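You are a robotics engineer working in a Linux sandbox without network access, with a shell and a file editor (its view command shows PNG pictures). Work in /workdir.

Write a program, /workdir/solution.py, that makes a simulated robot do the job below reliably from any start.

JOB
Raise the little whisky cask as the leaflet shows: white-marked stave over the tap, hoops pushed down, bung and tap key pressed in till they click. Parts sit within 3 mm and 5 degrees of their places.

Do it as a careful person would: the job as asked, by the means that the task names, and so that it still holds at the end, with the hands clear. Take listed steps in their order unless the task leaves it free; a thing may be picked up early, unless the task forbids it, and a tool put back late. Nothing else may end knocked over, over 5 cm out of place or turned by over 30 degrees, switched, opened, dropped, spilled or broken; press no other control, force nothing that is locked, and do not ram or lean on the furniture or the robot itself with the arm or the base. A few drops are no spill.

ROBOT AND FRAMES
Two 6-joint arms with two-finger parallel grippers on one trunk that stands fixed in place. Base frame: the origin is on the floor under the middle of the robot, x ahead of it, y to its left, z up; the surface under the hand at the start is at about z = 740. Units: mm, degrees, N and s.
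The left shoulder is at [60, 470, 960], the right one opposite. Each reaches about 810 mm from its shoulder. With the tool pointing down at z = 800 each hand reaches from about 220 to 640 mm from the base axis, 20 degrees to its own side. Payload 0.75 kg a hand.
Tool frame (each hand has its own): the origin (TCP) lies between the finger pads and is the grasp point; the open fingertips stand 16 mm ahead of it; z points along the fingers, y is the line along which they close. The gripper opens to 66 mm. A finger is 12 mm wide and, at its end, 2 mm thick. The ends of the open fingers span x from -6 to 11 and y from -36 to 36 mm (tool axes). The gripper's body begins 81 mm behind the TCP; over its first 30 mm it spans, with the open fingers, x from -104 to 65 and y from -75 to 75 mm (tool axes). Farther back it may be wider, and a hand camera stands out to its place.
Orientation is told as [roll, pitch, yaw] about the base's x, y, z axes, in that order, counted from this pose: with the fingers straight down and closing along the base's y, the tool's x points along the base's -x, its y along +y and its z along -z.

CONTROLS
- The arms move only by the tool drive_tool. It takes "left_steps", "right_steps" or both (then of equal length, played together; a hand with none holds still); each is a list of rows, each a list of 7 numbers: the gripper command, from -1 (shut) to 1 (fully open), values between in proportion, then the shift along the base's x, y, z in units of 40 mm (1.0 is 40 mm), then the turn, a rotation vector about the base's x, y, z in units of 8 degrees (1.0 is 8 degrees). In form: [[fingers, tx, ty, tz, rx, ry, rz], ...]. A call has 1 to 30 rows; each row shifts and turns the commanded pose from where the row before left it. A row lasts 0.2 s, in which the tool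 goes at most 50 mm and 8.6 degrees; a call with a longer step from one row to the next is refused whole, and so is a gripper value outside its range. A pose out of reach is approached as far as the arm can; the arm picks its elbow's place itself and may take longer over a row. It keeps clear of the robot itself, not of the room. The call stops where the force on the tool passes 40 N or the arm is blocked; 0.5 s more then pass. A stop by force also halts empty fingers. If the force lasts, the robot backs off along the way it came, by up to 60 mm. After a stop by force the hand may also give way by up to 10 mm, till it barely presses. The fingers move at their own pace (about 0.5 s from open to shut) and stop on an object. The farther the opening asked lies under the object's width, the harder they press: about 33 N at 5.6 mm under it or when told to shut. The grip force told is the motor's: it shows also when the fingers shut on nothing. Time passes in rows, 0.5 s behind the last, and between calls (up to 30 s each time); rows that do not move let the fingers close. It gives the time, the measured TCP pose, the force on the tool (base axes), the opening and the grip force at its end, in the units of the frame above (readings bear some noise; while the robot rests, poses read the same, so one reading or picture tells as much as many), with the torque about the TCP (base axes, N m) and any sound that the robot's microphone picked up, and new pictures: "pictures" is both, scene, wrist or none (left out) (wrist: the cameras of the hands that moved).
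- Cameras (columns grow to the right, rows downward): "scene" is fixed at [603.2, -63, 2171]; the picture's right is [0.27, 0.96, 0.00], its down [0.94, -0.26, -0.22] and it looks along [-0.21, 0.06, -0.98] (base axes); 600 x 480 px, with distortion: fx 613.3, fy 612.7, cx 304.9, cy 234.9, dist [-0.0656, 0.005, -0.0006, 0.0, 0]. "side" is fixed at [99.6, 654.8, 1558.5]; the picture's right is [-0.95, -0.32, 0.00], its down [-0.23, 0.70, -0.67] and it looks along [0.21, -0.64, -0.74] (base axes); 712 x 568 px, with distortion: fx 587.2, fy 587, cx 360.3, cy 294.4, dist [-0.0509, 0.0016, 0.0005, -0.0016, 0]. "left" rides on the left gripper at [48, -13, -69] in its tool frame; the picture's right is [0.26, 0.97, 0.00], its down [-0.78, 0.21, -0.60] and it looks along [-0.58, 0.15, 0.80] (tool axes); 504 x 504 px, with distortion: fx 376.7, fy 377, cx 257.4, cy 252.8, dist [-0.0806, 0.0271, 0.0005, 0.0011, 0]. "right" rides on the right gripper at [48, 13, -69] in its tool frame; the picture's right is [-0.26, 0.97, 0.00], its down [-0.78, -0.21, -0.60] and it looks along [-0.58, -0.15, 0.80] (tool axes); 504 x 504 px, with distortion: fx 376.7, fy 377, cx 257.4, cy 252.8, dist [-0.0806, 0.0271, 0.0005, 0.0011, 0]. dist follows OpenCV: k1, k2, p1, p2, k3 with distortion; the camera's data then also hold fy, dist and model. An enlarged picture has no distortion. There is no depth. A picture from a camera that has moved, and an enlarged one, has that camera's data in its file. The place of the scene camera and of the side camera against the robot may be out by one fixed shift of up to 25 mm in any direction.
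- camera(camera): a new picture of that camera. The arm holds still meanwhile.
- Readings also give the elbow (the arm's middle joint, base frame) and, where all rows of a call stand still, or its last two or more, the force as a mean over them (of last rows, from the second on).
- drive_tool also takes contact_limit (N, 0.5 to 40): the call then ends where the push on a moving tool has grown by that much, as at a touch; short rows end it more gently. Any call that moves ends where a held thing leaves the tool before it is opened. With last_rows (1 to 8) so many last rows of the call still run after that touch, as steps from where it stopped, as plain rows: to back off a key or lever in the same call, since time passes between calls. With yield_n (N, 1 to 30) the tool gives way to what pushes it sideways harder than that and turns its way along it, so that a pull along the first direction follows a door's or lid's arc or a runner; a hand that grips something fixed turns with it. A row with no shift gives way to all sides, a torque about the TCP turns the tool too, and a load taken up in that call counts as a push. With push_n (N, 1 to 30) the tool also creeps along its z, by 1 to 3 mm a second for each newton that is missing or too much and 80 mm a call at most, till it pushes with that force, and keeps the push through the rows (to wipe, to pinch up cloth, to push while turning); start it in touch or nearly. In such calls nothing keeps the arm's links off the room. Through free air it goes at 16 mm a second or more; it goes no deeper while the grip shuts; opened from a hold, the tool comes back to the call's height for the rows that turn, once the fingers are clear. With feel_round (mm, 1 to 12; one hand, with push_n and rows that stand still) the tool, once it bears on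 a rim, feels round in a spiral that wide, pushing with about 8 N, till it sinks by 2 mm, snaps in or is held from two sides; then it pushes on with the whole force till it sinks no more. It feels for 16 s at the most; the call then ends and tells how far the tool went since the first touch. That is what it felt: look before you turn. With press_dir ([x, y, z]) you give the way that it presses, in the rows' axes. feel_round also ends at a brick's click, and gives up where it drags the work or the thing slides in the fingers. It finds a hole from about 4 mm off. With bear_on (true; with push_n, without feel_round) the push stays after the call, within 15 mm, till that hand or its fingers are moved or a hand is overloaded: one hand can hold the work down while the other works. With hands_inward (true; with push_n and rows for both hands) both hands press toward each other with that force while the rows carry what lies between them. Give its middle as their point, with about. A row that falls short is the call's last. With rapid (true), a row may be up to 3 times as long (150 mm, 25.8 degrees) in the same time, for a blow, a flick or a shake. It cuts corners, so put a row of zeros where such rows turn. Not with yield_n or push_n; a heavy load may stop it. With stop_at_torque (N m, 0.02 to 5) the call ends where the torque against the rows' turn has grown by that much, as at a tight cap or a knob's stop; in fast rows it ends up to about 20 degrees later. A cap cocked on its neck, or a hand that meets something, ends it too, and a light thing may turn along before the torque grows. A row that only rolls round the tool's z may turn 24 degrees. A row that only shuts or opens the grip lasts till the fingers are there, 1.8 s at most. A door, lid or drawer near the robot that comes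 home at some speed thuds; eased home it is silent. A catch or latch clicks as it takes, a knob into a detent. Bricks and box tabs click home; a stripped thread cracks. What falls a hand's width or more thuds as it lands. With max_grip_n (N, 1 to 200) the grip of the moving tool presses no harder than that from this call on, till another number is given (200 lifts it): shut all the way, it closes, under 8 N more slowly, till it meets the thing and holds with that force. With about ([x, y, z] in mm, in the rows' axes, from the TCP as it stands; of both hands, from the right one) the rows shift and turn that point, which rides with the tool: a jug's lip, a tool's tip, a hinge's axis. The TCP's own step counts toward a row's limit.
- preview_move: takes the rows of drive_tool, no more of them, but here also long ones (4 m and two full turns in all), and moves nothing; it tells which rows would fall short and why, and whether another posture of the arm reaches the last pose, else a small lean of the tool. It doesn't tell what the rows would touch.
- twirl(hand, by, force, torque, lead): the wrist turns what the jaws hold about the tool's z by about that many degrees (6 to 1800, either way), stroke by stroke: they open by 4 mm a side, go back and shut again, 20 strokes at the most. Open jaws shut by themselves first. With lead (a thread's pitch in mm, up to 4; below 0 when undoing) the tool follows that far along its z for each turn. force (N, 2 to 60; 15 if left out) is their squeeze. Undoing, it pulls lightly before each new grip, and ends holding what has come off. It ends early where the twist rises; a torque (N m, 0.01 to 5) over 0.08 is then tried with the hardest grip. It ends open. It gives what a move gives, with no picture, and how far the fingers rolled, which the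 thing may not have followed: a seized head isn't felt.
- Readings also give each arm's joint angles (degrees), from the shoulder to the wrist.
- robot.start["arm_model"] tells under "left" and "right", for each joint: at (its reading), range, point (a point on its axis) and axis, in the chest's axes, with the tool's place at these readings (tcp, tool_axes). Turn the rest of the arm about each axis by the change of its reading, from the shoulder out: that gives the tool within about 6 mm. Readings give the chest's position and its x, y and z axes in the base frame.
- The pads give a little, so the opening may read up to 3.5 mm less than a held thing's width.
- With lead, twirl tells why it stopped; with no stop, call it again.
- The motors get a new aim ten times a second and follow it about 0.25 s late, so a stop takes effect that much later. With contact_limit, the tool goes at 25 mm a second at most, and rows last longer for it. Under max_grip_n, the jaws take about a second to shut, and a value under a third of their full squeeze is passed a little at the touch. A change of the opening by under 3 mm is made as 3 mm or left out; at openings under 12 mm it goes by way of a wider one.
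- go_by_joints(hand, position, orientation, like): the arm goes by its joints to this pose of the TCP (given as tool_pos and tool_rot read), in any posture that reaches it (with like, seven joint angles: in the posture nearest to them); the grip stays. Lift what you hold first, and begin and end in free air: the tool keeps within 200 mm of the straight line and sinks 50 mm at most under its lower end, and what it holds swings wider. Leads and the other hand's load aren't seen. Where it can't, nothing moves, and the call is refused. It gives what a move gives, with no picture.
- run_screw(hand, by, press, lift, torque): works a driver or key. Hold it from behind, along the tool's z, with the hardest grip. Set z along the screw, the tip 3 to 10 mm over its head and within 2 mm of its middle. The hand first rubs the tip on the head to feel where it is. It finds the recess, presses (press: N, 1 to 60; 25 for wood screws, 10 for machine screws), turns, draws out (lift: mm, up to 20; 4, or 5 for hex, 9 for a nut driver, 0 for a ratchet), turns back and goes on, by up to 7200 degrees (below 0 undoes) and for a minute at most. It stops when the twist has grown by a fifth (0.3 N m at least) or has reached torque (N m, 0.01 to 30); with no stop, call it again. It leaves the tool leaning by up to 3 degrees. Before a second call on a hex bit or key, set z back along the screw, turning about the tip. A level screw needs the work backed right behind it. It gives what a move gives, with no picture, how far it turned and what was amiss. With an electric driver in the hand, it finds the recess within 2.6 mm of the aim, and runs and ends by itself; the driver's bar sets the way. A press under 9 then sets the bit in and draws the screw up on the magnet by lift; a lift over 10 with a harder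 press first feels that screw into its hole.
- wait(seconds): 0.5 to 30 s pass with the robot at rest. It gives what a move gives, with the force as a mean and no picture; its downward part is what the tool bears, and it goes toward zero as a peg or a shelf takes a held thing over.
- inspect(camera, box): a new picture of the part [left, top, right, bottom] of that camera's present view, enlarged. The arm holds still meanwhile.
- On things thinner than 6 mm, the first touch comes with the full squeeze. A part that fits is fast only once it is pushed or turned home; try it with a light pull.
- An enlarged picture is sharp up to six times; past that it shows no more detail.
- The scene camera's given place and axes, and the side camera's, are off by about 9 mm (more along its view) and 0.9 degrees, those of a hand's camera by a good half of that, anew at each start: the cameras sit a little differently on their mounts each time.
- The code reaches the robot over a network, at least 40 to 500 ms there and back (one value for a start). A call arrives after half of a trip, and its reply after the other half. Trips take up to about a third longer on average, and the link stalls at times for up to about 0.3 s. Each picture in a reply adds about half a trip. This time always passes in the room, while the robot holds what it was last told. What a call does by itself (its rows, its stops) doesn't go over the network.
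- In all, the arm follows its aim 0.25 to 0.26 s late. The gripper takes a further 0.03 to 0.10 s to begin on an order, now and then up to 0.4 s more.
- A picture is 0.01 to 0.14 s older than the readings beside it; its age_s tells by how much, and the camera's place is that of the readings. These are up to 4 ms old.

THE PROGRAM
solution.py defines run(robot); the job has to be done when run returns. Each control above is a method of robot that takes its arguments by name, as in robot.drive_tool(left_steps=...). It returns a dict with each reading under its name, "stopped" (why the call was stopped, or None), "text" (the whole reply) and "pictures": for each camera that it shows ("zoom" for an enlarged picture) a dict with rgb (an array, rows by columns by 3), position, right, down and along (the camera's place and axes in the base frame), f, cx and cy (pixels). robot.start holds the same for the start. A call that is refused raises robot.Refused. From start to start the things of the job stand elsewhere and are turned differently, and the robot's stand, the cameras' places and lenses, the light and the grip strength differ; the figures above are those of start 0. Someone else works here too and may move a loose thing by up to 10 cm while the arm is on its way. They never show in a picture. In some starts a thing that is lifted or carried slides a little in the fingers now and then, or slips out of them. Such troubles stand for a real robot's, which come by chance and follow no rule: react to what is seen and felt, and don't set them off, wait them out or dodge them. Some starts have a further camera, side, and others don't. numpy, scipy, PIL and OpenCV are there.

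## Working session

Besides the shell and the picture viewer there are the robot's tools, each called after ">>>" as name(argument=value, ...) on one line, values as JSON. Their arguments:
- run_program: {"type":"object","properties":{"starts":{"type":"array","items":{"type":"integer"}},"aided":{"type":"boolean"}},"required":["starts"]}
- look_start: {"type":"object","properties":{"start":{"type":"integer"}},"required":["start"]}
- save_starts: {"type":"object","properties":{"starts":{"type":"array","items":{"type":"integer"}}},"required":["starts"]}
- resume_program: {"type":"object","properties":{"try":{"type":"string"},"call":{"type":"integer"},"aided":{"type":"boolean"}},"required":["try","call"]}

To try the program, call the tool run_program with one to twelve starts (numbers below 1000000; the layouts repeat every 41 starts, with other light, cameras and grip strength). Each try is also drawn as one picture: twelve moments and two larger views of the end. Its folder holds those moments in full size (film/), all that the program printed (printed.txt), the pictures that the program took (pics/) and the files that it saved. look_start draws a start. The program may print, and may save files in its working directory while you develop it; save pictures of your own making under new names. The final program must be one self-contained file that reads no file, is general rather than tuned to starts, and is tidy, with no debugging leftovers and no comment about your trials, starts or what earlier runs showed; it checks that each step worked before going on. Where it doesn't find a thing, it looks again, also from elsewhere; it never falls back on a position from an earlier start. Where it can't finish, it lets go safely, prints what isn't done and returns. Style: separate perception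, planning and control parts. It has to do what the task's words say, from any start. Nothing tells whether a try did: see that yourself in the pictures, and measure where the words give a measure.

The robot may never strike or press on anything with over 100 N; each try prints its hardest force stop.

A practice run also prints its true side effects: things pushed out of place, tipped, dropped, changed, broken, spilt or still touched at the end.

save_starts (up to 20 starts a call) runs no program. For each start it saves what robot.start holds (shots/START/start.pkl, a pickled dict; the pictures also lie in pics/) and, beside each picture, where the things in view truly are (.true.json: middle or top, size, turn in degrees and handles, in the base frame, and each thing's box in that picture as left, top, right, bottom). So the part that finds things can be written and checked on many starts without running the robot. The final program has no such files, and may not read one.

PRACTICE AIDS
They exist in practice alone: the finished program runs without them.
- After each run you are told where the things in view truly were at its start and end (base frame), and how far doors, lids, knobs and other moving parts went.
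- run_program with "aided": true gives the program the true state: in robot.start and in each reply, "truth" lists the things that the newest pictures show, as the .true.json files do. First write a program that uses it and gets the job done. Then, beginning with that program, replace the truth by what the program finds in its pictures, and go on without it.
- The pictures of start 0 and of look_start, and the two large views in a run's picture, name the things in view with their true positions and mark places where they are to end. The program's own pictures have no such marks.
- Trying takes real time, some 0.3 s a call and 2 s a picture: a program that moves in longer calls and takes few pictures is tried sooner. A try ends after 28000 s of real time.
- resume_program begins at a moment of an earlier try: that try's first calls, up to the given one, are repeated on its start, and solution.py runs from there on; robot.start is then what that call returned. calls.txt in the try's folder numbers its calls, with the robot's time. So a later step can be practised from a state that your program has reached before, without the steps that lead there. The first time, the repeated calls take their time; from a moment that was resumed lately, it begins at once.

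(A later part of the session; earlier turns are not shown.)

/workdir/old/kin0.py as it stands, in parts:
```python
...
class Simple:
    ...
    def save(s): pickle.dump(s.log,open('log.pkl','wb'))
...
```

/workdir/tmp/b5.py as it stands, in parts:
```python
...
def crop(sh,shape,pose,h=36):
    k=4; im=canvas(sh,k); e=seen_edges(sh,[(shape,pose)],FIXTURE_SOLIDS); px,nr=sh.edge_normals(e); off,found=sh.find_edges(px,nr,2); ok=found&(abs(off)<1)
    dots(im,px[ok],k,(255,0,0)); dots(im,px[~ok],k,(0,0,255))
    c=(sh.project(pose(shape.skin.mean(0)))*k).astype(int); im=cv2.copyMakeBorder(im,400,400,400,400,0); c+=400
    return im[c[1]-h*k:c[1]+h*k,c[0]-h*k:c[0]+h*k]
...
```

View /workdir/tmp/end041b.png

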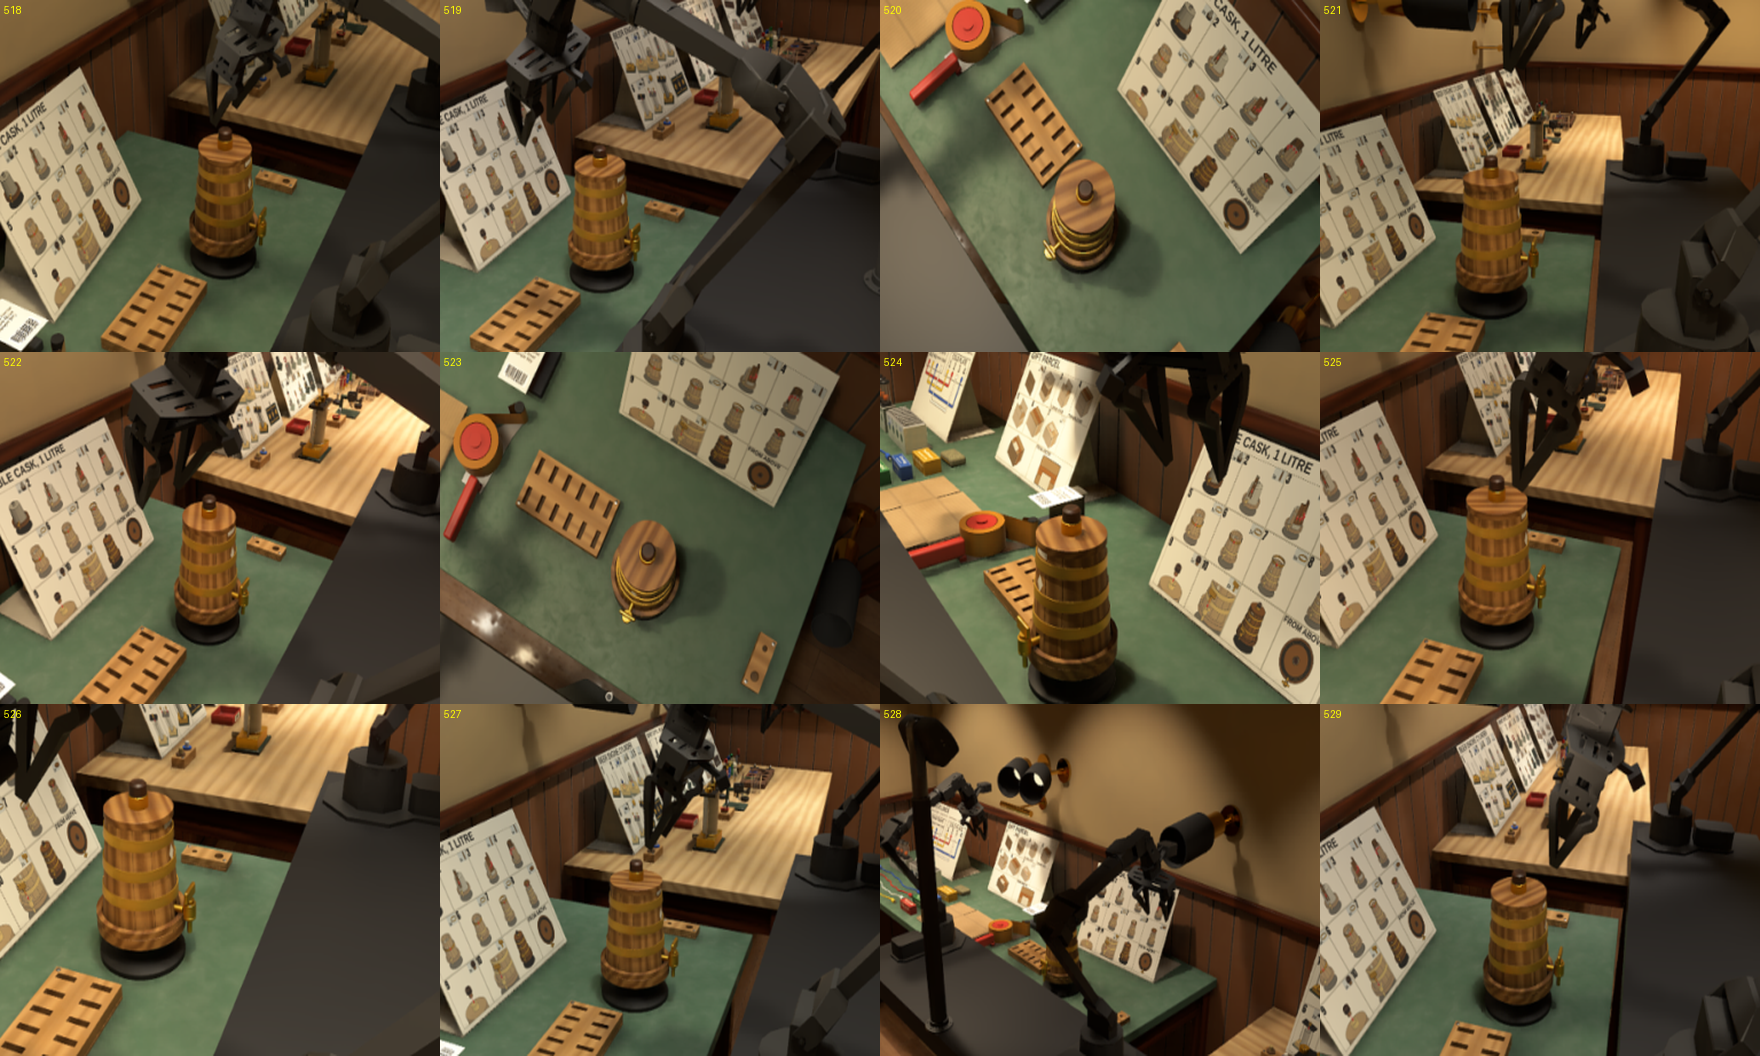

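```bash
cd /workdir && cmp solution.py old/solution_041.py
```

```text
(no output)
```

>>> run_program(starts=[530,531,532,533,534,535,536,537,538,539,540,541])

```text
start 530: the program ran to its end; ended at 1660 s after 798 calls; force stops 0; side effects: none; picture: runs/042_start530/film.png
truly, at the start (base frame, mm): marked tap stave middle [361.0, 181.0, 815.0], turned 0.0 degrees; oak stave middle [425.0, 366.0, 815.0], turned 0.0 degrees; oak stave middle [425.0, 329.0, 815.0], turned 0.0 degrees; oak stave middle [425.0, 292.0, 815.0], turned 0.0 degrees; oak stave middle [425.0, 255.0, 815.0], turned 0.0 degrees; oak stave middle [425.0, 218.0, 815.0], turned 0.0 degrees; oak stave middle [425.0, 181.0, 815.0], turned 0.0 degrees; oak stave middle [361.0, 366.0, 815.0], turned 0.0 degrees; oak stave middle [361.0, 329.0, 815.0], turned 0.0 degrees; oak stave middle [361.0, 292.0, 815.0], turned 0.0 degrees; oak stave middle [361.0, 255.0, 815.0], turned 0.0 degrees; oak stave middle [361.0, 218.0, 815.0], turned 0.0 degrees; large hoop middle [239.0, -125.0, 747.0], turned 93.0 degrees; medium hoop middle [498.0, -120.0, 747.0], turned 99.0 degrees; small hoop middle [260.0, 334.0, 747.0], turned 92.0 degrees; cask lid middle [233.0, 195.0, 757.0], turned 92.0 degrees
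truly, at the end (base frame, mm): marked tap stave middle [295.0, 45.0, 872.0], turned -90.0 degrees; oak stave middle [350.0, 100.0, 872.0], turned 180.0 degrees; oak stave middle [322.0, 93.0, 872.0], turned -150.0 degrees; oak stave middle [405.0, 45.0, 872.0], turned 90.0 degrees; oak stave middle [398.0, 72.0, 872.0], turned 120.0 degrees; oak stave middle [302.0, 73.0, 872.0], turned -120.0 degrees; oak stave middle [378.0, 93.0, 872.0], turned 150.0 degrees; oak stave middle [398.0, 17.0, 872.0], turned 60.0 degrees; oak stave middle [323.0, -3.0, 872.0], turned -30.0 degrees; oak stave middle [378.0, -3.0, 872.0], turned 30.0 degrees; oak stave middle [350.0, -10.0, 872.0], turned 0.0 degrees; oak stave middle [302.0, 17.0, 872.0], turned -60.0 degrees; large hoop middle [350.0, 45.0, 843.0], turned 17.0 degrees; medium hoop middle [350.0, 45.0, 883.0], turned 126.0 degrees; small hoop middle [350.0, 45.0, 924.0], turned -170.0 degrees; cask lid middle [350.0, 46.0, 951.0], turned 114.0 degrees

start 531: the program ran to its end; ended at 1742 s after 891 calls; force stops 0; side effects: none; picture: runs/042_start531/film.png
truly, at the start (base frame, mm): marked tap stave middle [511.0, 230.0, 815.0], turned 0.0 degrees; oak stave middle [575.0, 415.0, 815.0], turned 0.0 degrees; oak stave middle [575.0, 378.0, 815.0], turned 0.0 degrees; oak stave middle [575.0, 341.0, 815.0], turned 0.0 degrees; oak stave middle [575.0, 304.0, 815.0], turned 0.0 degrees; oak stave middle [575.0, 267.0, 815.0], turned 0.0 degrees; oak stave middle [575.0, 230.0, 815.0], turned 0.0 degrees; oak stave middle [511.0, 415.0, 815.0], turned 0.0 degrees; oak stave middle [511.0, 378.0, 815.0], turned 0.0 degrees; oak stave middle [511.0, 341.0, 815.0], turned 0.0 degrees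; oak stave middle [511.0, 304.0, 815.0], turned 0.0 degrees; oak stave middle [511.0, 267.0, 815.0], turned 0.0 degrees; large hoop middle [405.0, -70.0, 747.0], turned 90.0 degrees; medium hoop middle [668.0, -137.0, 747.0], turned -153.0 degrees; small hoop middle [398.0, 388.0, 747.0], turned 92.0 degrees; cask lid middle [402.0, 242.0, 757.0], turned 96.0 degrees
truly, at the end (base frame, mm): marked tap stave middle [445.0, 95.0, 872.0], turned -90.0 degrees; oak stave middle [452.0, 123.0, 872.0], turned -120.0 degrees; oak stave middle [500.0, 150.0, 872.0], turned -180.0 degrees; oak stave middle [548.0, 123.0, 872.0], turned 120.0 degrees; oak stave middle [500.0, 40.0, 872.0], turned 0.0 degrees; oak stave middle [473.0, 47.0, 872.0], turned -30.0 degrees; oak stave middle [452.0, 67.0, 872.0], turned -60.0 degrees; oak stave middle [473.0, 143.0, 872.0], turned -150.0 degrees; oak stave middle [528.0, 143.0, 872.0], turned 150.0 degrees; oak stave middle [555.0, 95.0, 872.0], turned 90.0 degrees; oak stave middle [548.0, 68.0, 872.0], turned 60.0 degrees; oak stave middle [528.0, 47.0, 872.0], turned 30.0 degrees; large hoop middle [500.0, 95.0, 844.0], turned 86.0 degrees; medium hoop middle [500.0, 95.0, 884.0], turned -121.0 degrees; small hoop middle [500.0, 95.0, 921.0], turned -137.0 degrees; cask lid middle [499.0, 96.0, 951.0], turned -105.0 degrees
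Trying again: the large hoop is not in the fingers

start 532: the program ran to its end; ended at 1814 s after 848 calls; force stops 0; side effects: none; picture: runs/042_start532/film.png
truly, at the start (base frame, mm): marked tap stave middle [411.0, 180.0, 815.0], turned 0.0 degrees; oak stave middle [475.0, 365.0, 815.0], turned 0.0 degrees; oak stave middle [475.0, 328.0, 815.0], turned 0.0 degrees; oak stave middle [475.0, 291.0, 815.0], turned 0.0 degrees; oak stave middle [475.0, 254.0, 815.0], turned 0.0 degrees; oak stave middle [475.0, 217.0, 815.0], turned 0.0 degrees; oak stave middle [475.0, 180.0, 815.0], turned 0.0 degrees; oak stave middle [411.0, 365.0, 815.0], turned 0.0 degrees; oak stave middle [411.0, 328.0, 815.0], turned 0.0 degrees; oak stave middle [411.0, 291.0, 815.0], turned 0.0 degrees; oak stave middle [411.0, 254.0, 815.0], turned 0.0 degrees; oak stave middle [411.0, 217.0, 815.0], turned 0.0 degrees; large hoop middle [577.0, -192.0, 747.0], turned 42.0 degrees; medium hoop middle [577.0, 65.0, 747.0], turned 76.0 degrees; small hoop middle [298.0, 344.0, 747.0], turned 117.0 degrees; cask lid middle [320.0, 189.0, 757.0], turned 89.0 degrees
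truly, at the end (base frame, mm): marked tap stave middle [344.0, 45.0, 872.0], turned -90.0 degrees; oak stave middle [372.0, 93.0, 872.0], turned -150.0 degrees; oak stave middle [352.0, 73.0, 872.0], turned -120.0 degrees; oak stave middle [455.0, 45.0, 872.0], turned 90.0 degrees; oak stave middle [448.0, 73.0, 872.0], turned 120.0 degrees; oak stave middle [427.0, 93.0, 872.0], turned 150.0 degrees; oak stave middle [400.0, 100.0, 872.0], turned -180.0 degrees; oak stave middle [372.0, -3.0, 872.0], turned -30.0 degrees; oak stave middle [428.0, -3.0, 872.0], turned 30.0 degrees; oak stave middle [448.0, 17.0, 872.0], turned 60.0 degrees; oak stave middle [400.0, -10.0, 872.0], turned 0.0 degrees; oak stave middle [352.0, 17.0, 872.0], turned -60.0 degrees; large hoop middle [400.0, 45.0, 844.0], turned 64.0 degrees; medium hoop middle [400.0, 45.0, 883.0], turned 21.0 degrees; small hoop middle [400.0, 45.0, 922.0], turned -132.0 degrees; cask lid middle [400.0, 46.0, 951.0], turned 44.0 degrees
Trying again: the lid is no longer where it was

start 533: the program ran to its end; ended at 1667 s after 842 calls; force stops 0; side effects: none; picture: runs/042_start533/film.png
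truly, at the start (base frame, mm): marked tap stave middle [361.0, 130.0, 815.0], turned 0.0 degrees; oak stave middle [425.0, 315.0, 815.0], turned 0.0 degrees; oak stave middle [425.0, 278.0, 815.0], turned 0.0 degrees; oak stave middle [425.0, 241.0, 815.0], turned 0.0 degrees; oak stave middle [425.0, 204.0, 815.0], turned 0.0 degrees; oak stave middle [425.0, 167.0, 815.0], turned 0.0 degrees; oak stave middle [425.0, 130.0, 815.0], turned 0.0 degrees; oak stave middle [361.0, 315.0, 815.0], turned 0.0 degrees; oak stave middle [361.0, 278.0, 815.0], turned 0.0 degrees; oak stave middle [361.0, 241.0, 815.0], turned 0.0 degrees; oak stave middle [361.0, 204.0, 815.0], turned 0.0 degrees; oak stave middle [361.0, 167.0, 815.0], turned 0.0 degrees; large hoop middle [255.0, -170.0, 747.0], turned 90.0 degrees; medium hoop middle [495.0, -242.0, 747.0], turned -91.0 degrees; small hoop middle [249.0, 298.0, 747.0], turned 94.0 degrees; cask lid middle [219.0, 136.0, 757.0], turned 91.0 degrees
truly, at the end (base frame, mm): marked tap stave middle [295.0, -5.0, 872.0], turned -90.0 degrees; oak stave middle [302.0, 23.0, 872.0], turned -120.0 degrees; oak stave middle [323.0, 43.0, 872.0], turned -150.0 degrees; oak stave middle [406.0, -5.0, 872.0], turned 90.0 degrees; oak stave middle [398.0, 23.0, 872.0], turned 120.0 degrees; oak stave middle [378.0, 43.0, 872.0], turned 150.0 degrees; oak stave middle [350.0, 50.0, 872.0], turned 180.0 degrees; oak stave middle [350.0, -61.0, 872.0], turned 0.0 degrees; oak stave middle [398.0, -33.0, 872.0], turned 60.0 degrees; oak stave middle [378.0, -53.0, 872.0], turned 30.0 degrees; oak stave middle [322.0, -53.0, 872.0], turned -30.0 degrees; oak stave middle [302.0, -33.0, 872.0], turned -60.0 degrees; large hoop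 middle [350.0, -5.0, 843.0], turned -124.0 degrees; medium hoop middle [350.0, -5.0, 882.0], turned 18.0 degrees; small hoop middle [350.0, -5.0, 922.0], turned -83.0 degrees; cask lid middle [350.0, -4.0, 951.0], turned -133.0 degrees

start 534: the program ran to its end; ended at 1890 s after 887 calls; force stops 0; side effects: none; picture: runs/042_start534/film.png
truly, at the start (base frame, mm): marked tap stave middle [361.0, 180.0, 815.0], turned 0.0 degrees; oak stave middle [425.0, 365.0, 815.0], turned 0.0 degrees; oak stave middle [425.0, 328.0, 815.0], turned 0.0 degrees; oak stave middle [425.0, 291.0, 815.0], turned 0.0 degrees; oak stave middle [425.0, 254.0, 815.0], turned 0.0 degrees; oak stave middle [425.0, 217.0, 815.0], turned 0.0 degrees; oak stave middle [425.0, 180.0, 815.0], turned 0.0 degrees; oak stave middle [361.0, 365.0, 815.0], turned 0.0 degrees; oak stave middle [361.0, 328.0, 815.0], turned 0.0 degrees; oak stave middle [361.0, 291.0, 815.0], turned 0.0 degrees; oak stave middle [361.0, 254.0, 815.0], turned 0.0 degrees; oak stave middle [361.0, 217.0, 815.0], turned 0.0 degrees; large hoop middle [255.0, -120.0, 747.0], turned 90.0 degrees; medium hoop middle [488.0, -135.0, 747.0], turned -76.0 degrees; small hoop middle [250.0, 362.0, 747.0], turned 82.0 degrees; cask lid middle [232.0, 185.0, 757.0], turned 89.0 degrees
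truly, at the end (base frame, mm): marked tap stave middle [295.0, 45.0, 872.0], turned -90.0 degrees; oak stave middle [302.0, 73.0, 872.0], turned -120.0 degrees; oak stave middle [323.0, 93.0, 872.0], turned -150.0 degrees; oak stave middle [406.0, 44.0, 872.0], turned 90.0 degrees; oak stave middle [398.0, 73.0, 872.0], turned 120.0 degrees; oak stave middle [378.0, 93.0, 872.0], turned 150.0 degrees; oak stave middle [350.0, 100.0, 872.0], turned 180.0 degrees; oak stave middle [398.0, 17.0, 872.0], turned 59.0 degrees; oak stave middle [302.0, 17.0, 872.0], turned -60.0 degrees; oak stave middle [377.0, -3.0, 872.0], turned 30.0 degrees; oak stave middle [350.0, -10.0, 872.0], turned 0.0 degrees; oak stave middle [322.0, -3.0, 872.0], turned -30.0 degrees; large hoop middle [350.0, 45.0, 844.0], turned -17.0 degrees; medium hoop middle [350.0, 45.0, 883.0], turned -14.0 degrees; small hoop middle [350.0, 45.0, 924.0], turned -62.0 degrees; cask lid middle [350.0, 46.0, 951.0], turned -88.0 degrees
Trying again: stopped in row 7 (right hand): the held thing left the tool; the commanded pose is now the measured one

start 535: the program ran to its end; ended at 1852 s after 936 calls; force stops 0; side effects: none; picture: runs/042_start535/film.png
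truly, at the start (base frame, mm): marked tap stave middle [411.0, 131.0, 815.0], turned 0.0 degrees; oak stave middle [475.0, 316.0, 815.0], turned 0.0 degrees; oak stave middle [475.0, 279.0, 815.0], turned 0.0 degrees; oak stave middle [475.0, 242.0, 815.0], turned 0.0 degrees; oak stave middle [475.0, 205.0, 815.0], turned 0.0 degrees; oak stave middle [475.0, 168.0, 815.0], turned 0.0 degrees; oak stave middle [475.0, 131.0, 815.0], turned 0.0 degrees; oak stave middle [411.0, 316.0, 815.0], turned 0.0 degrees; oak stave middle [411.0, 279.0, 815.0], turned 0.0 degrees; oak stave middle [411.0, 242.0, 815.0], turned 0.0 degrees; oak stave middle [411.0, 205.0, 815.0], turned 0.0 degrees; oak stave middle [411.0, 168.0, 815.0], turned 0.0 degrees; large hoop middle [359.0, -194.0, 747.0], turned 78.0 degrees; medium hoop middle [532.0, -196.0, 747.0], turned 21.0 degrees; small hoop middle [293.0, 317.0, 747.0], turned 0.0 degrees; cask lid middle [299.0, 151.0, 757.0], turned 95.0 degrees
truly, at the end (base frame, mm): marked tap stave middle [345.0, -5.0, 872.0], turned -90.0 degrees; oak stave middle [353.0, -33.0, 872.0], turned -60.0 degrees; oak stave middle [373.0, 43.0, 872.0], turned -150.0 degrees; oak stave middle [448.0, 23.0, 872.0], turned 120.0 degrees; oak stave middle [427.0, 43.0, 872.0], turned 150.0 degrees; oak stave middle [400.0, 50.0, 872.0], turned -180.0 degrees; oak stave middle [352.0, 23.0, 872.0], turned -120.0 degrees; oak stave middle [428.0, -53.0, 872.0], turned 30.0 degrees; oak stave middle [448.0, -33.0, 872.0], turned 60.0 degrees; oak stave middle [400.0, -61.0, 872.0], turned 0.0 degrees; oak stave middle [373.0, -53.0, 872.0], turned -30.0 degrees; oak stave middle [455.0, -5.0, 872.0], turned 90.0 degrees; large hoop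 middle [400.0, -5.0, 844.0], turned 154.0 degrees; medium hoop middle [400.0, -5.0, 884.0], turned 18.0 degrees; small hoop middle [400.0, -5.0, 923.0], turned -133.0 degrees; cask lid middle [400.0, -5.0, 951.0], turned -156.0 degrees

start 536: the program ran to its end; ended at 1894 s after 819 calls; force stops 0; side effects: none; picture: runs/042_start536/film.png
truly, at the start (base frame, mm): marked tap stave middle [411.0, 280.0, 815.0], turned 0.0 degrees; oak stave middle [475.0, 465.0, 815.0], turned 0.0 degrees; oak stave middle [475.0, 428.0, 815.0], turned 0.0 degrees; oak stave middle [475.0, 391.0, 815.0], turned 0.0 degrees; oak stave middle [475.0, 354.0, 815.0], turned 0.0 degrees; oak stave middle [475.0, 317.0, 815.0], turned 0.0 degrees; oak stave middle [475.0, 280.0, 815.0], turned 0.0 degrees; oak stave middle [411.0, 465.0, 815.0], turned 0.0 degrees; oak stave middle [411.0, 428.0, 815.0], turned 0.0 degrees; oak stave middle [411.0, 391.0, 815.0], turned 0.0 degrees; oak stave middle [411.0, 354.0, 815.0], turned 0.0 degrees; oak stave middle [411.0, 317.0, 815.0], turned 0.0 degrees; large hoop middle [347.0, -19.0, 747.0], turned -94.0 degrees; medium hoop middle [550.0, -62.0, 747.0], turned 115.0 degrees; small hoop middle [301.0, 430.0, 747.0], turned 91.0 degrees; cask lid middle [288.0, 293.0, 757.0], turned 83.0 degrees
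truly, at the end (base frame, mm): marked tap stave middle [345.0, 145.0, 872.0], turned -90.0 degrees; oak stave middle [372.0, 193.0, 872.0], turned -150.0 degrees; oak stave middle [400.0, 200.0, 872.0], turned 180.0 degrees; oak stave middle [448.0, 173.0, 872.0], turned 120.0 degrees; oak stave middle [449.0, 118.0, 872.0], turned 60.0 degrees; oak stave middle [428.0, 97.0, 872.0], turned 30.0 degrees; oak stave middle [428.0, 193.0, 872.0], turned 150.0 degrees; oak stave middle [352.0, 172.0, 872.0], turned -120.0 degrees; oak stave middle [456.0, 145.0, 872.0], turned 90.0 degrees; oak stave middle [400.0, 89.0, 872.0], turned 0.0 degrees; oak stave middle [373.0, 97.0, 872.0], turned -30.0 degrees; oak stave middle [352.0, 117.0, 872.0], turned -60.0 degrees; large hoop middle [400.0, 145.0, 843.0], turned 123.0 degrees; medium hoop middle [400.0, 145.0, 882.0], turned 155.0 degrees; small hoop middle [400.0, 145.0, 923.0], turned -163.0 degrees; cask lid middle [400.0, 145.0, 951.0], turned 36.0 degrees
Trying again: the lid is no longer where it was

start 537: the program ran to its end; ended at 1656 s after 838 calls; force stops 0; side effects: none; picture: runs/042_start537/film.png
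truly, at the start (base frame, mm): marked tap stave middle [361.0, 230.0, 815.0], turned 0.0 degrees; oak stave middle [425.0, 415.0, 815.0], turned 0.0 degrees; oak stave middle [425.0, 378.0, 815.0], turned 0.0 degrees; oak stave middle [425.0, 341.0, 815.0], turned 0.0 degrees; oak stave middle [425.0, 304.0, 815.0], turned 0.0 degrees; oak stave middle [425.0, 267.0, 815.0], turned 0.0 degrees; oak stave middle [425.0, 230.0, 815.0], turned 0.0 degrees; oak stave middle [361.0, 415.0, 815.0], turned 0.0 degrees; oak stave middle [361.0, 378.0, 815.0], turned 0.0 degrees; oak stave middle [361.0, 341.0, 815.0], turned 0.0 degrees; oak stave middle [361.0, 304.0, 815.0], turned 0.0 degrees; oak stave middle [361.0, 267.0, 815.0], turned 0.0 degrees; large hoop middle [271.0, -90.0, 747.0], turned 85.0 degrees; medium hoop middle [466.0, -130.0, 747.0], turned -33.0 degrees; small hoop middle [248.0, 400.0, 747.0], turned 94.0 degrees; cask lid middle [264.0, 239.0, 757.0], turned 94.0 degrees
truly, at the end (base frame, mm): marked tap stave middle [295.0, 95.0, 872.0], turned -90.0 degrees; oak stave middle [406.0, 95.0, 872.0], turned 90.0 degrees; oak stave middle [398.0, 123.0, 872.0], turned 120.0 degrees; oak stave middle [398.0, 67.0, 872.0], turned 60.0 degrees; oak stave middle [301.0, 122.0, 872.0], turned -119.0 degrees; oak stave middle [323.0, 143.0, 872.0], turned -150.0 degrees; oak stave middle [350.0, 151.0, 872.0], turned 180.0 degrees; oak stave middle [378.0, 143.0, 872.0], turned 150.0 degrees; oak stave middle [378.0, 47.0, 872.0], turned 30.0 degrees; oak stave middle [302.0, 67.0, 872.0], turned -60.0 degrees; oak stave middle [322.0, 47.0, 872.0], turned -30.0 degrees; oak stave middle [350.0, 40.0, 872.0], turned 0.0 degrees; large hoop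 middle [350.0, 95.0, 844.0], turned -4.0 degrees; medium hoop middle [350.0, 95.0, 883.0], turned 1.0 degrees; small hoop middle [350.0, 95.0, 923.0], turned 65.0 degrees; cask lid middle [350.0, 95.0, 951.0], turned 114.0 degrees

start 538: the program ran to its end; ended at 2880 s after 1254 calls; force stops 0; side effects: none; picture: runs/042_start538/film.png
truly, at the start (base frame, mm): marked tap stave middle [411.0, 330.0, 815.0], turned 0.0 degrees; oak stave middle [475.0, 515.0, 815.0], turned 0.0 degrees; oak stave middle [475.0, 478.0, 815.0], turned 0.0 degrees; oak stave middle [475.0, 441.0, 815.0], turned 0.0 degrees; oak stave middle [475.0, 404.0, 815.0], turned 0.0 degrees; oak stave middle [475.0, 367.0, 815.0], turned 0.0 degrees; oak stave middle [475.0, 330.0, 815.0], turned 0.0 degrees; oak stave middle [411.0, 515.0, 815.0], turned 0.0 degrees; oak stave middle [411.0, 478.0, 815.0], turned 0.0 degrees; oak stave middle [411.0, 441.0, 815.0], turned 0.0 degrees; oak stave middle [411.0, 404.0, 815.0], turned 0.0 degrees; oak stave middle [411.0, 367.0, 815.0], turned 0.0 degrees; large hoop middle [297.0, 4.0, 747.0], turned 84.0 degrees; medium hoop middle [475.0, 12.0, 747.0], turned 54.0 degrees; small hoop middle [275.0, 496.0, 747.0], turned 89.0 degrees; cask lid middle [288.0, 344.0, 757.0], turned 88.0 degrees
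truly, at the end (base frame, mm): marked tap stave middle [345.0, 195.0, 872.0], turned -90.0 degrees; oak stave middle [456.0, 195.0, 872.0], turned 90.0 degrees; oak stave middle [448.0, 223.0, 872.0], turned 120.0 degrees; oak stave middle [352.0, 223.0, 872.0], turned -120.0 degrees; oak stave middle [448.0, 167.0, 872.0], turned 60.0 degrees; oak stave middle [400.0, 140.0, 872.0], turned 0.0 degrees; oak stave middle [372.0, 147.0, 872.0], turned -30.0 degrees; oak stave middle [428.0, 243.0, 872.0], turned 150.0 degrees; oak stave middle [400.0, 250.0, 872.0], turned 180.0 degrees; oak stave middle [372.0, 243.0, 872.0], turned -150.0 degrees; oak stave middle [428.0, 147.0, 872.0], turned 30.0 degrees; oak stave middle [352.0, 168.0, 872.0], turned -60.0 degrees; large hoop middle [400.0, 195.0, 845.0], turned -125.0 degrees; medium hoop middle [400.0, 195.0, 884.0], turned 16.0 degrees; small hoop middle [400.0, 195.0, 921.0], turned -90.0 degrees; cask lid middle [400.0, 195.0, 951.0], turned 6.0 degrees
Trying again: stopped in row 7 (left hand): the held thing left the tool; the commanded pose is now the measured one
Trying again: stopped in row 24 (left hand): the held thing left the tool; the commanded pose is now the measured one

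start 539: the program ran to its end; ended at 2099 s after 947 calls; force stops 0; side effects: none; picture: runs/042_start539/film.png
truly, at the start (base frame, mm): marked tap stave middle [411.0, 180.0, 815.0], turned 0.0 degrees; oak stave middle [475.0, 365.0, 815.0], turned 0.0 degrees; oak stave middle [475.0, 328.0, 815.0], turned 0.0 degrees; oak stave middle [475.0, 291.0, 815.0], turned 0.0 degrees; oak stave middle [475.0, 254.0, 815.0], turned 0.0 degrees; oak stave middle [475.0, 217.0, 815.0], turned 0.0 degrees; oak stave middle [475.0, 180.0, 815.0], turned 0.0 degrees; oak stave middle [411.0, 365.0, 815.0], turned 0.0 degrees; oak stave middle [411.0, 328.0, 815.0], turned 0.0 degrees; oak stave middle [411.0, 291.0, 815.0], turned 0.0 degrees; oak stave middle [411.0, 254.0, 815.0], turned 0.0 degrees; oak stave middle [411.0, 217.0, 815.0], turned 0.0 degrees; large hoop middle [301.0, -158.0, 747.0], turned 86.0 degrees; medium hoop middle [567.0, -88.0, 747.0], turned 87.0 degrees; small hoop middle [289.0, 326.0, 747.0], turned 96.0 degrees; cask lid middle [556.0, 92.0, 757.0], turned 85.0 degrees
truly, at the end (base frame, mm): marked tap stave middle [345.0, 45.0, 872.0], turned -90.0 degrees; oak stave middle [352.0, 73.0, 872.0], turned -120.0 degrees; oak stave middle [372.0, 93.0, 872.0], turned -150.0 degrees; oak stave middle [456.0, 46.0, 872.0], turned 90.0 degrees; oak stave middle [448.0, 73.0, 872.0], turned 120.0 degrees; oak stave middle [427.0, 93.0, 872.0], turned 150.0 degrees; oak stave middle [400.0, 100.0, 872.0], turned -180.0 degrees; oak stave middle [372.0, -3.0, 872.0], turned -30.0 degrees; oak stave middle [428.0, -3.0, 872.0], turned 30.0 degrees; oak stave middle [448.0, 17.0, 872.0], turned 60.0 degrees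; oak stave middle [400.0, -10.0, 872.0], turned 0.0 degrees; oak stave middle [352.0, 18.0, 872.0], turned -60.0 degrees; large hoop middle [400.0, 45.0, 844.0], turned -27.0 degrees; medium hoop middle [400.0, 45.0, 883.0], turned 124.0 degrees; small hoop middle [400.0, 45.0, 921.0], turned -109.0 degrees; cask lid middle [401.0, 46.0, 951.0], turned 59.0 degrees
Trying again: stopped in row 5 (left hand): the held thing left the tool; the commanded pose is now the measured one
Trying again: the lid is no longer where it was

start 540: the program ran to its end; ended at 1589 s after 861 calls; force stops 0; side effects: none; picture: runs/042_start540/film.png
truly, at the start (base frame, mm): marked tap stave middle [461.0, 130.0, 815.0], turned 0.0 degrees; oak stave middle [525.0, 315.0, 815.0], turned 0.0 degrees; oak stave middle [525.0, 278.0, 815.0], turned 0.0 degrees; oak stave middle [525.0, 241.0, 815.0], turned 0.0 degrees; oak stave middle [525.0, 204.0, 815.0], turned 0.0 degrees; oak stave middle [525.0, 167.0, 815.0], turned 0.0 degrees; oak stave middle [525.0, 130.0, 815.0], turned 0.0 degrees; oak stave middle [461.0, 315.0, 815.0], turned 0.0 degrees; oak stave middle [461.0, 278.0, 815.0], turned 0.0 degrees; oak stave middle [461.0, 241.0, 815.0], turned 0.0 degrees; oak stave middle [461.0, 204.0, 815.0], turned 0.0 degrees; oak stave middle [461.0, 167.0, 815.0], turned 0.0 degrees; large hoop middle [341.0, -190.0, 747.0], turned 95.0 degrees; medium hoop middle [521.0, -173.0, 747.0], turned 101.0 degrees; small hoop middle [331.0, 307.0, 747.0], turned -100.0 degrees; cask lid middle [327.0, 148.0, 757.0], turned 95.0 degrees
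truly, at the end (base frame, mm): marked tap stave middle [395.0, -5.0, 872.0], turned -90.0 degrees; oak stave middle [450.0, -60.0, 872.0], turned 0.0 degrees; oak stave middle [450.0, 51.0, 872.0], turned -180.0 degrees; oak stave middle [478.0, 43.0, 872.0], turned 150.0 degrees; oak stave middle [422.0, -53.0, 872.0], turned -30.0 degrees; oak stave middle [402.0, -32.0, 872.0], turned -60.0 degrees; oak stave middle [402.0, 23.0, 872.0], turned -120.0 degrees; oak stave middle [422.0, 43.0, 872.0], turned -150.0 degrees; oak stave middle [506.0, -4.0, 872.0], turned 90.0 degrees; oak stave middle [498.0, -32.0, 872.0], turned 60.0 degrees; oak stave middle [478.0, -53.0, 872.0], turned 30.0 degrees; oak stave middle [498.0, 23.0, 872.0], turned 120.0 degrees; large hoop middle [450.0, -4.0, 844.0], turned 144.0 degrees; medium hoop middle [450.0, -5.0, 882.0], turned 131.0 degrees; small hoop middle [450.0, -5.0, 921.0], turned 84.0 degrees; cask lid middle [450.0, -5.0, 951.0], turned 35.0 degrees

start 541: the program ran to its end; ended at 1803 s after 849 calls; force stops 0; side effects: none; picture: runs/042_start541/film.png
truly, at the start (base frame, mm): marked tap stave middle [411.0, 330.0, 815.0], turned 0.0 degrees; oak stave middle [475.0, 515.0, 815.0], turned 0.0 degrees; oak stave middle [475.0, 478.0, 815.0], turned 0.0 degrees; oak stave middle [475.0, 441.0, 815.0], turned 0.0 degrees; oak stave middle [475.0, 404.0, 815.0], turned 0.0 degrees; oak stave middle [475.0, 367.0, 815.0], turned 0.0 degrees; oak stave middle [475.0, 330.0, 815.0], turned 0.0 degrees; oak stave middle [411.0, 515.0, 815.0], turned 0.0 degrees; oak stave middle [411.0, 478.0, 815.0], turned 0.0 degrees; oak stave middle [411.0, 441.0, 815.0], turned 0.0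 degrees; oak stave middle [411.0, 404.0, 815.0], turned 0.0 degrees; oak stave middle [411.0, 367.0, 815.0], turned 0.0 degrees; large hoop middle [305.0, 30.0, 747.0], turned 90.0 degrees; medium hoop middle [521.0, -31.0, 747.0], turned 79.0 degrees; small hoop middle [294.0, 482.0, 747.0], turned 93.0 degrees; cask lid middle [273.0, 337.0, 757.0], turned 94.0 degrees
truly, at the end (base frame, mm): marked tap stave middle [345.0, 195.0, 872.0], turned -90.0 degrees; oak stave middle [372.0, 243.0, 872.0], turned -150.0 degrees; oak stave middle [352.0, 222.0, 872.0], turned -120.0 degrees; oak stave middle [401.0, 250.0, 872.0], turned 180.0 degrees; oak stave middle [429.0, 242.0, 872.0], turned 150.0 degrees; oak stave middle [400.0, 140.0, 872.0], turned 0.0 degrees; oak stave middle [373.0, 147.0, 872.0], turned -30.0 degrees; oak stave middle [448.0, 167.0, 872.0], turned 60.0 degrees; oak stave middle [449.0, 221.0, 872.0], turned 120.0 degrees; oak stave middle [455.0, 194.0, 872.0], turned 90.0 degrees; oak stave middle [428.0, 147.0, 872.0], turned 30.0 degrees; oak stave middle [352.0, 167.0, 872.0], turned -60.0 degrees; large hoop middle [400.0, 195.0, 844.0], turned 14.0 degrees; medium hoop middle [400.0, 195.0, 882.0], turned 41.0 degrees; small hoop middle [400.0, 195.0, 922.0], turned -149.0 degrees; cask lid middle [401.0, 194.0, 951.0], turned 3.0 degrees
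```

```bash
cd /workdir && cmp solution.py old/solution_041.py && cmp solution.py runs/042_start541/solution.py && echo same; grep -H . runs/04[12]_start*/printed.txt | cut -c1-130; timeout 120 python3 - <<'E'
import glob
from PIL import Image, ImageDraw
W=Image.new('RGB',(6*300,4*300))
for k,n in enumerate(range(530,542)):
    fs=sorted(glob.glob(f'/workdir/runs/042_start{n}/film/*.png'))
    im=Image.open(fs[11]).convert('RGB'); w,h=im.size
    im=im.crop((int(w*.28),int(h*.15),int(w*.76),int(h*.75))).resize((300,300),Image.LANCZOS)
    ImageDraw.Draw(im).text((4,4),f'{n}',fill='yellow')
    W.paste(im,(k%3*600,k//3*300))
    fs=sorted(glob.glob(f'/workdir/runs/042_start{n}/pics/*.png'),key=lambda f:int(f.split('/')[-1].split('_')[0]))
    W.paste(Image.open(fs[-1]).convert('RGB').crop((90,0,420,330)).resize((300,300),Image.LANCZOS),(k%3*600+300,k//3*300))
W.save('/workdir/tmp/end042.png')
E
```

```text
same
runs/041_start518/printed.txt:Trying again: the tap key is no longer where it was
runs/042_start531/printed.txt:Trying again: the large hoop is not in the fingers
runs/042_start532/printed.txt:Trying again: the lid is no longer where it was
runs/042_start534/printed.txt:Trying again: stopped in row 7 (right hand): the held thing left the tool; the commanded pose is now
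runs/042_start536/printed.txt:Trying again: the lid is no longer where it was
runs/042_start538/printed.txt:Trying again: stopped in row 7 (left hand): the held thing left the tool; the commanded pose is now 
runs/042_start538/printed.txt:Trying again: stopped in row 24 (left hand): the held thing left the tool; the commanded pose is now
runs/042_start539/printed.txt:Trying again: stopped in row 5 (left hand): the held thing left the tool; the commanded pose is now 
runs/042_start539/printed.txt:Trying again: the lid is no longer where it was
```

View /workdir/tmp/end042.png

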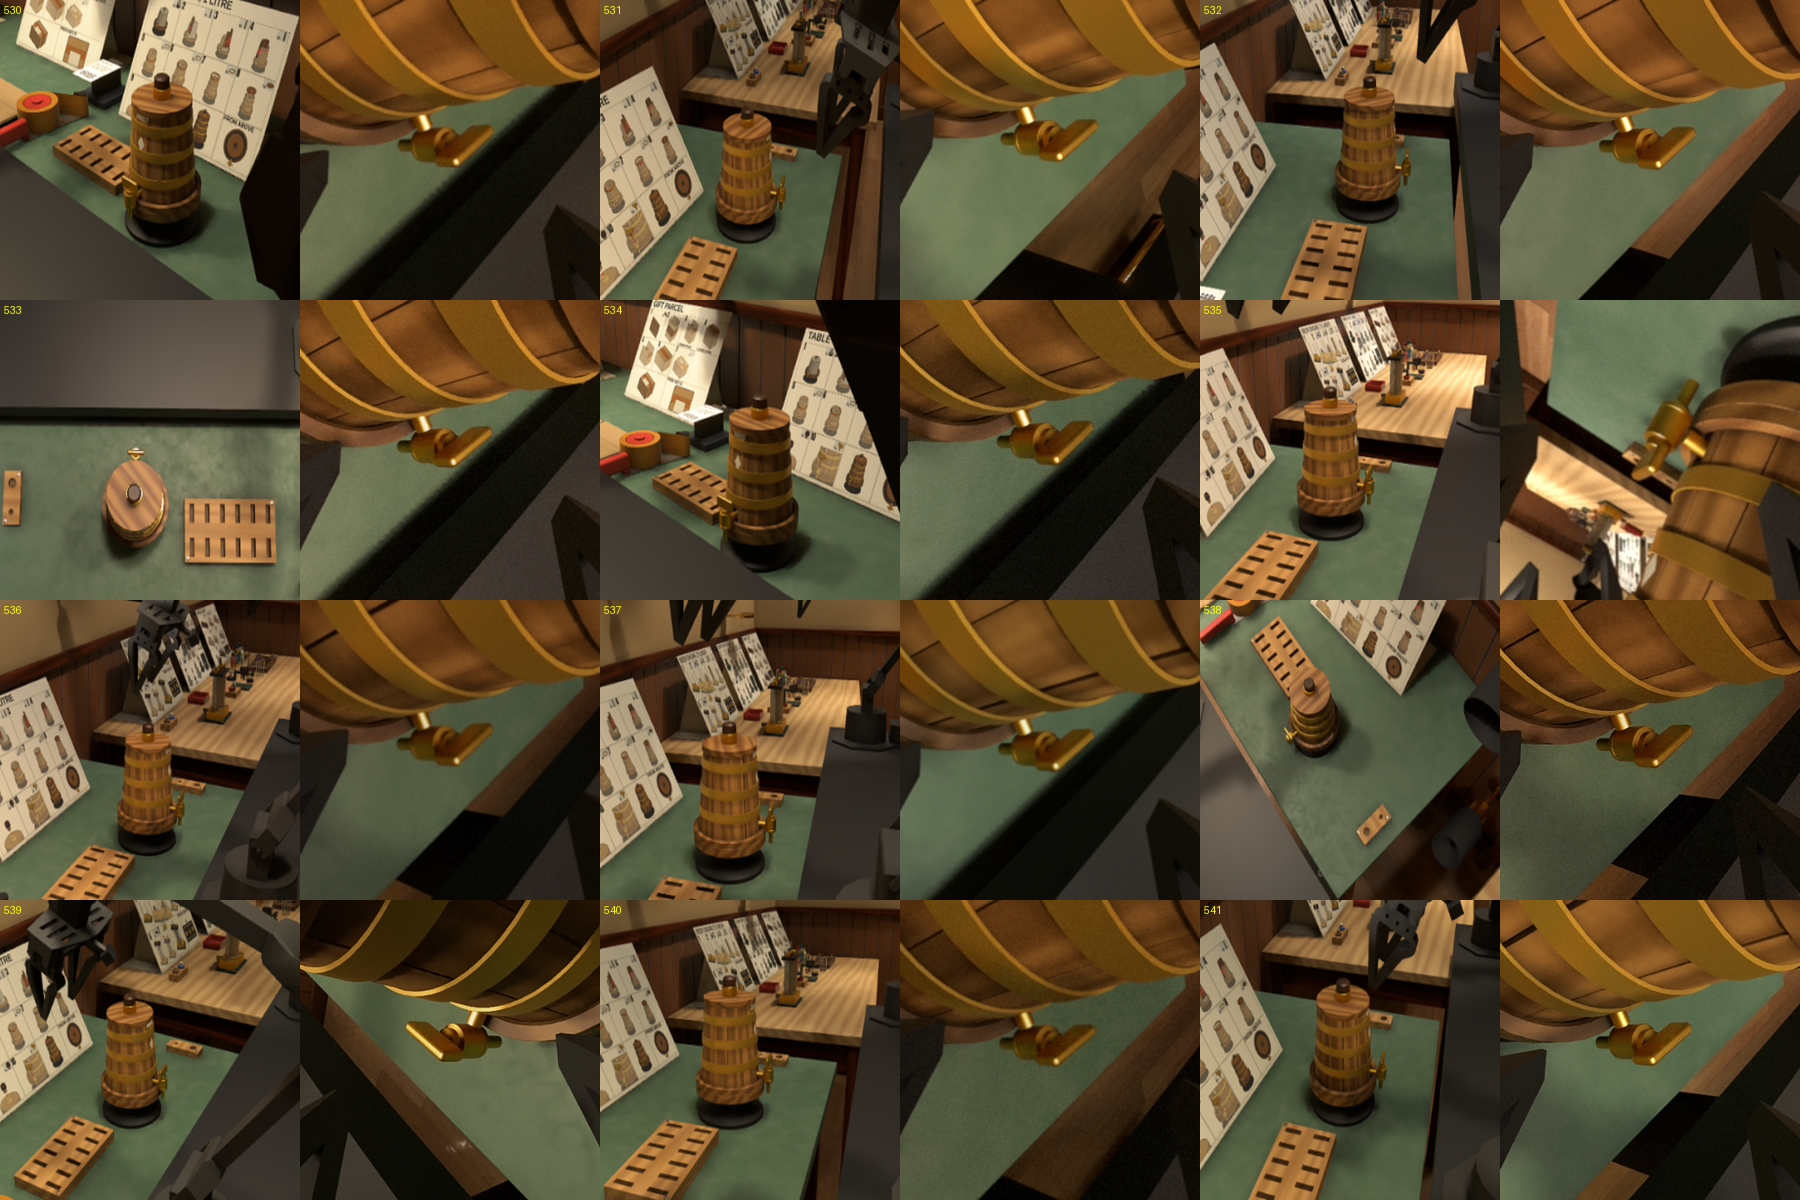

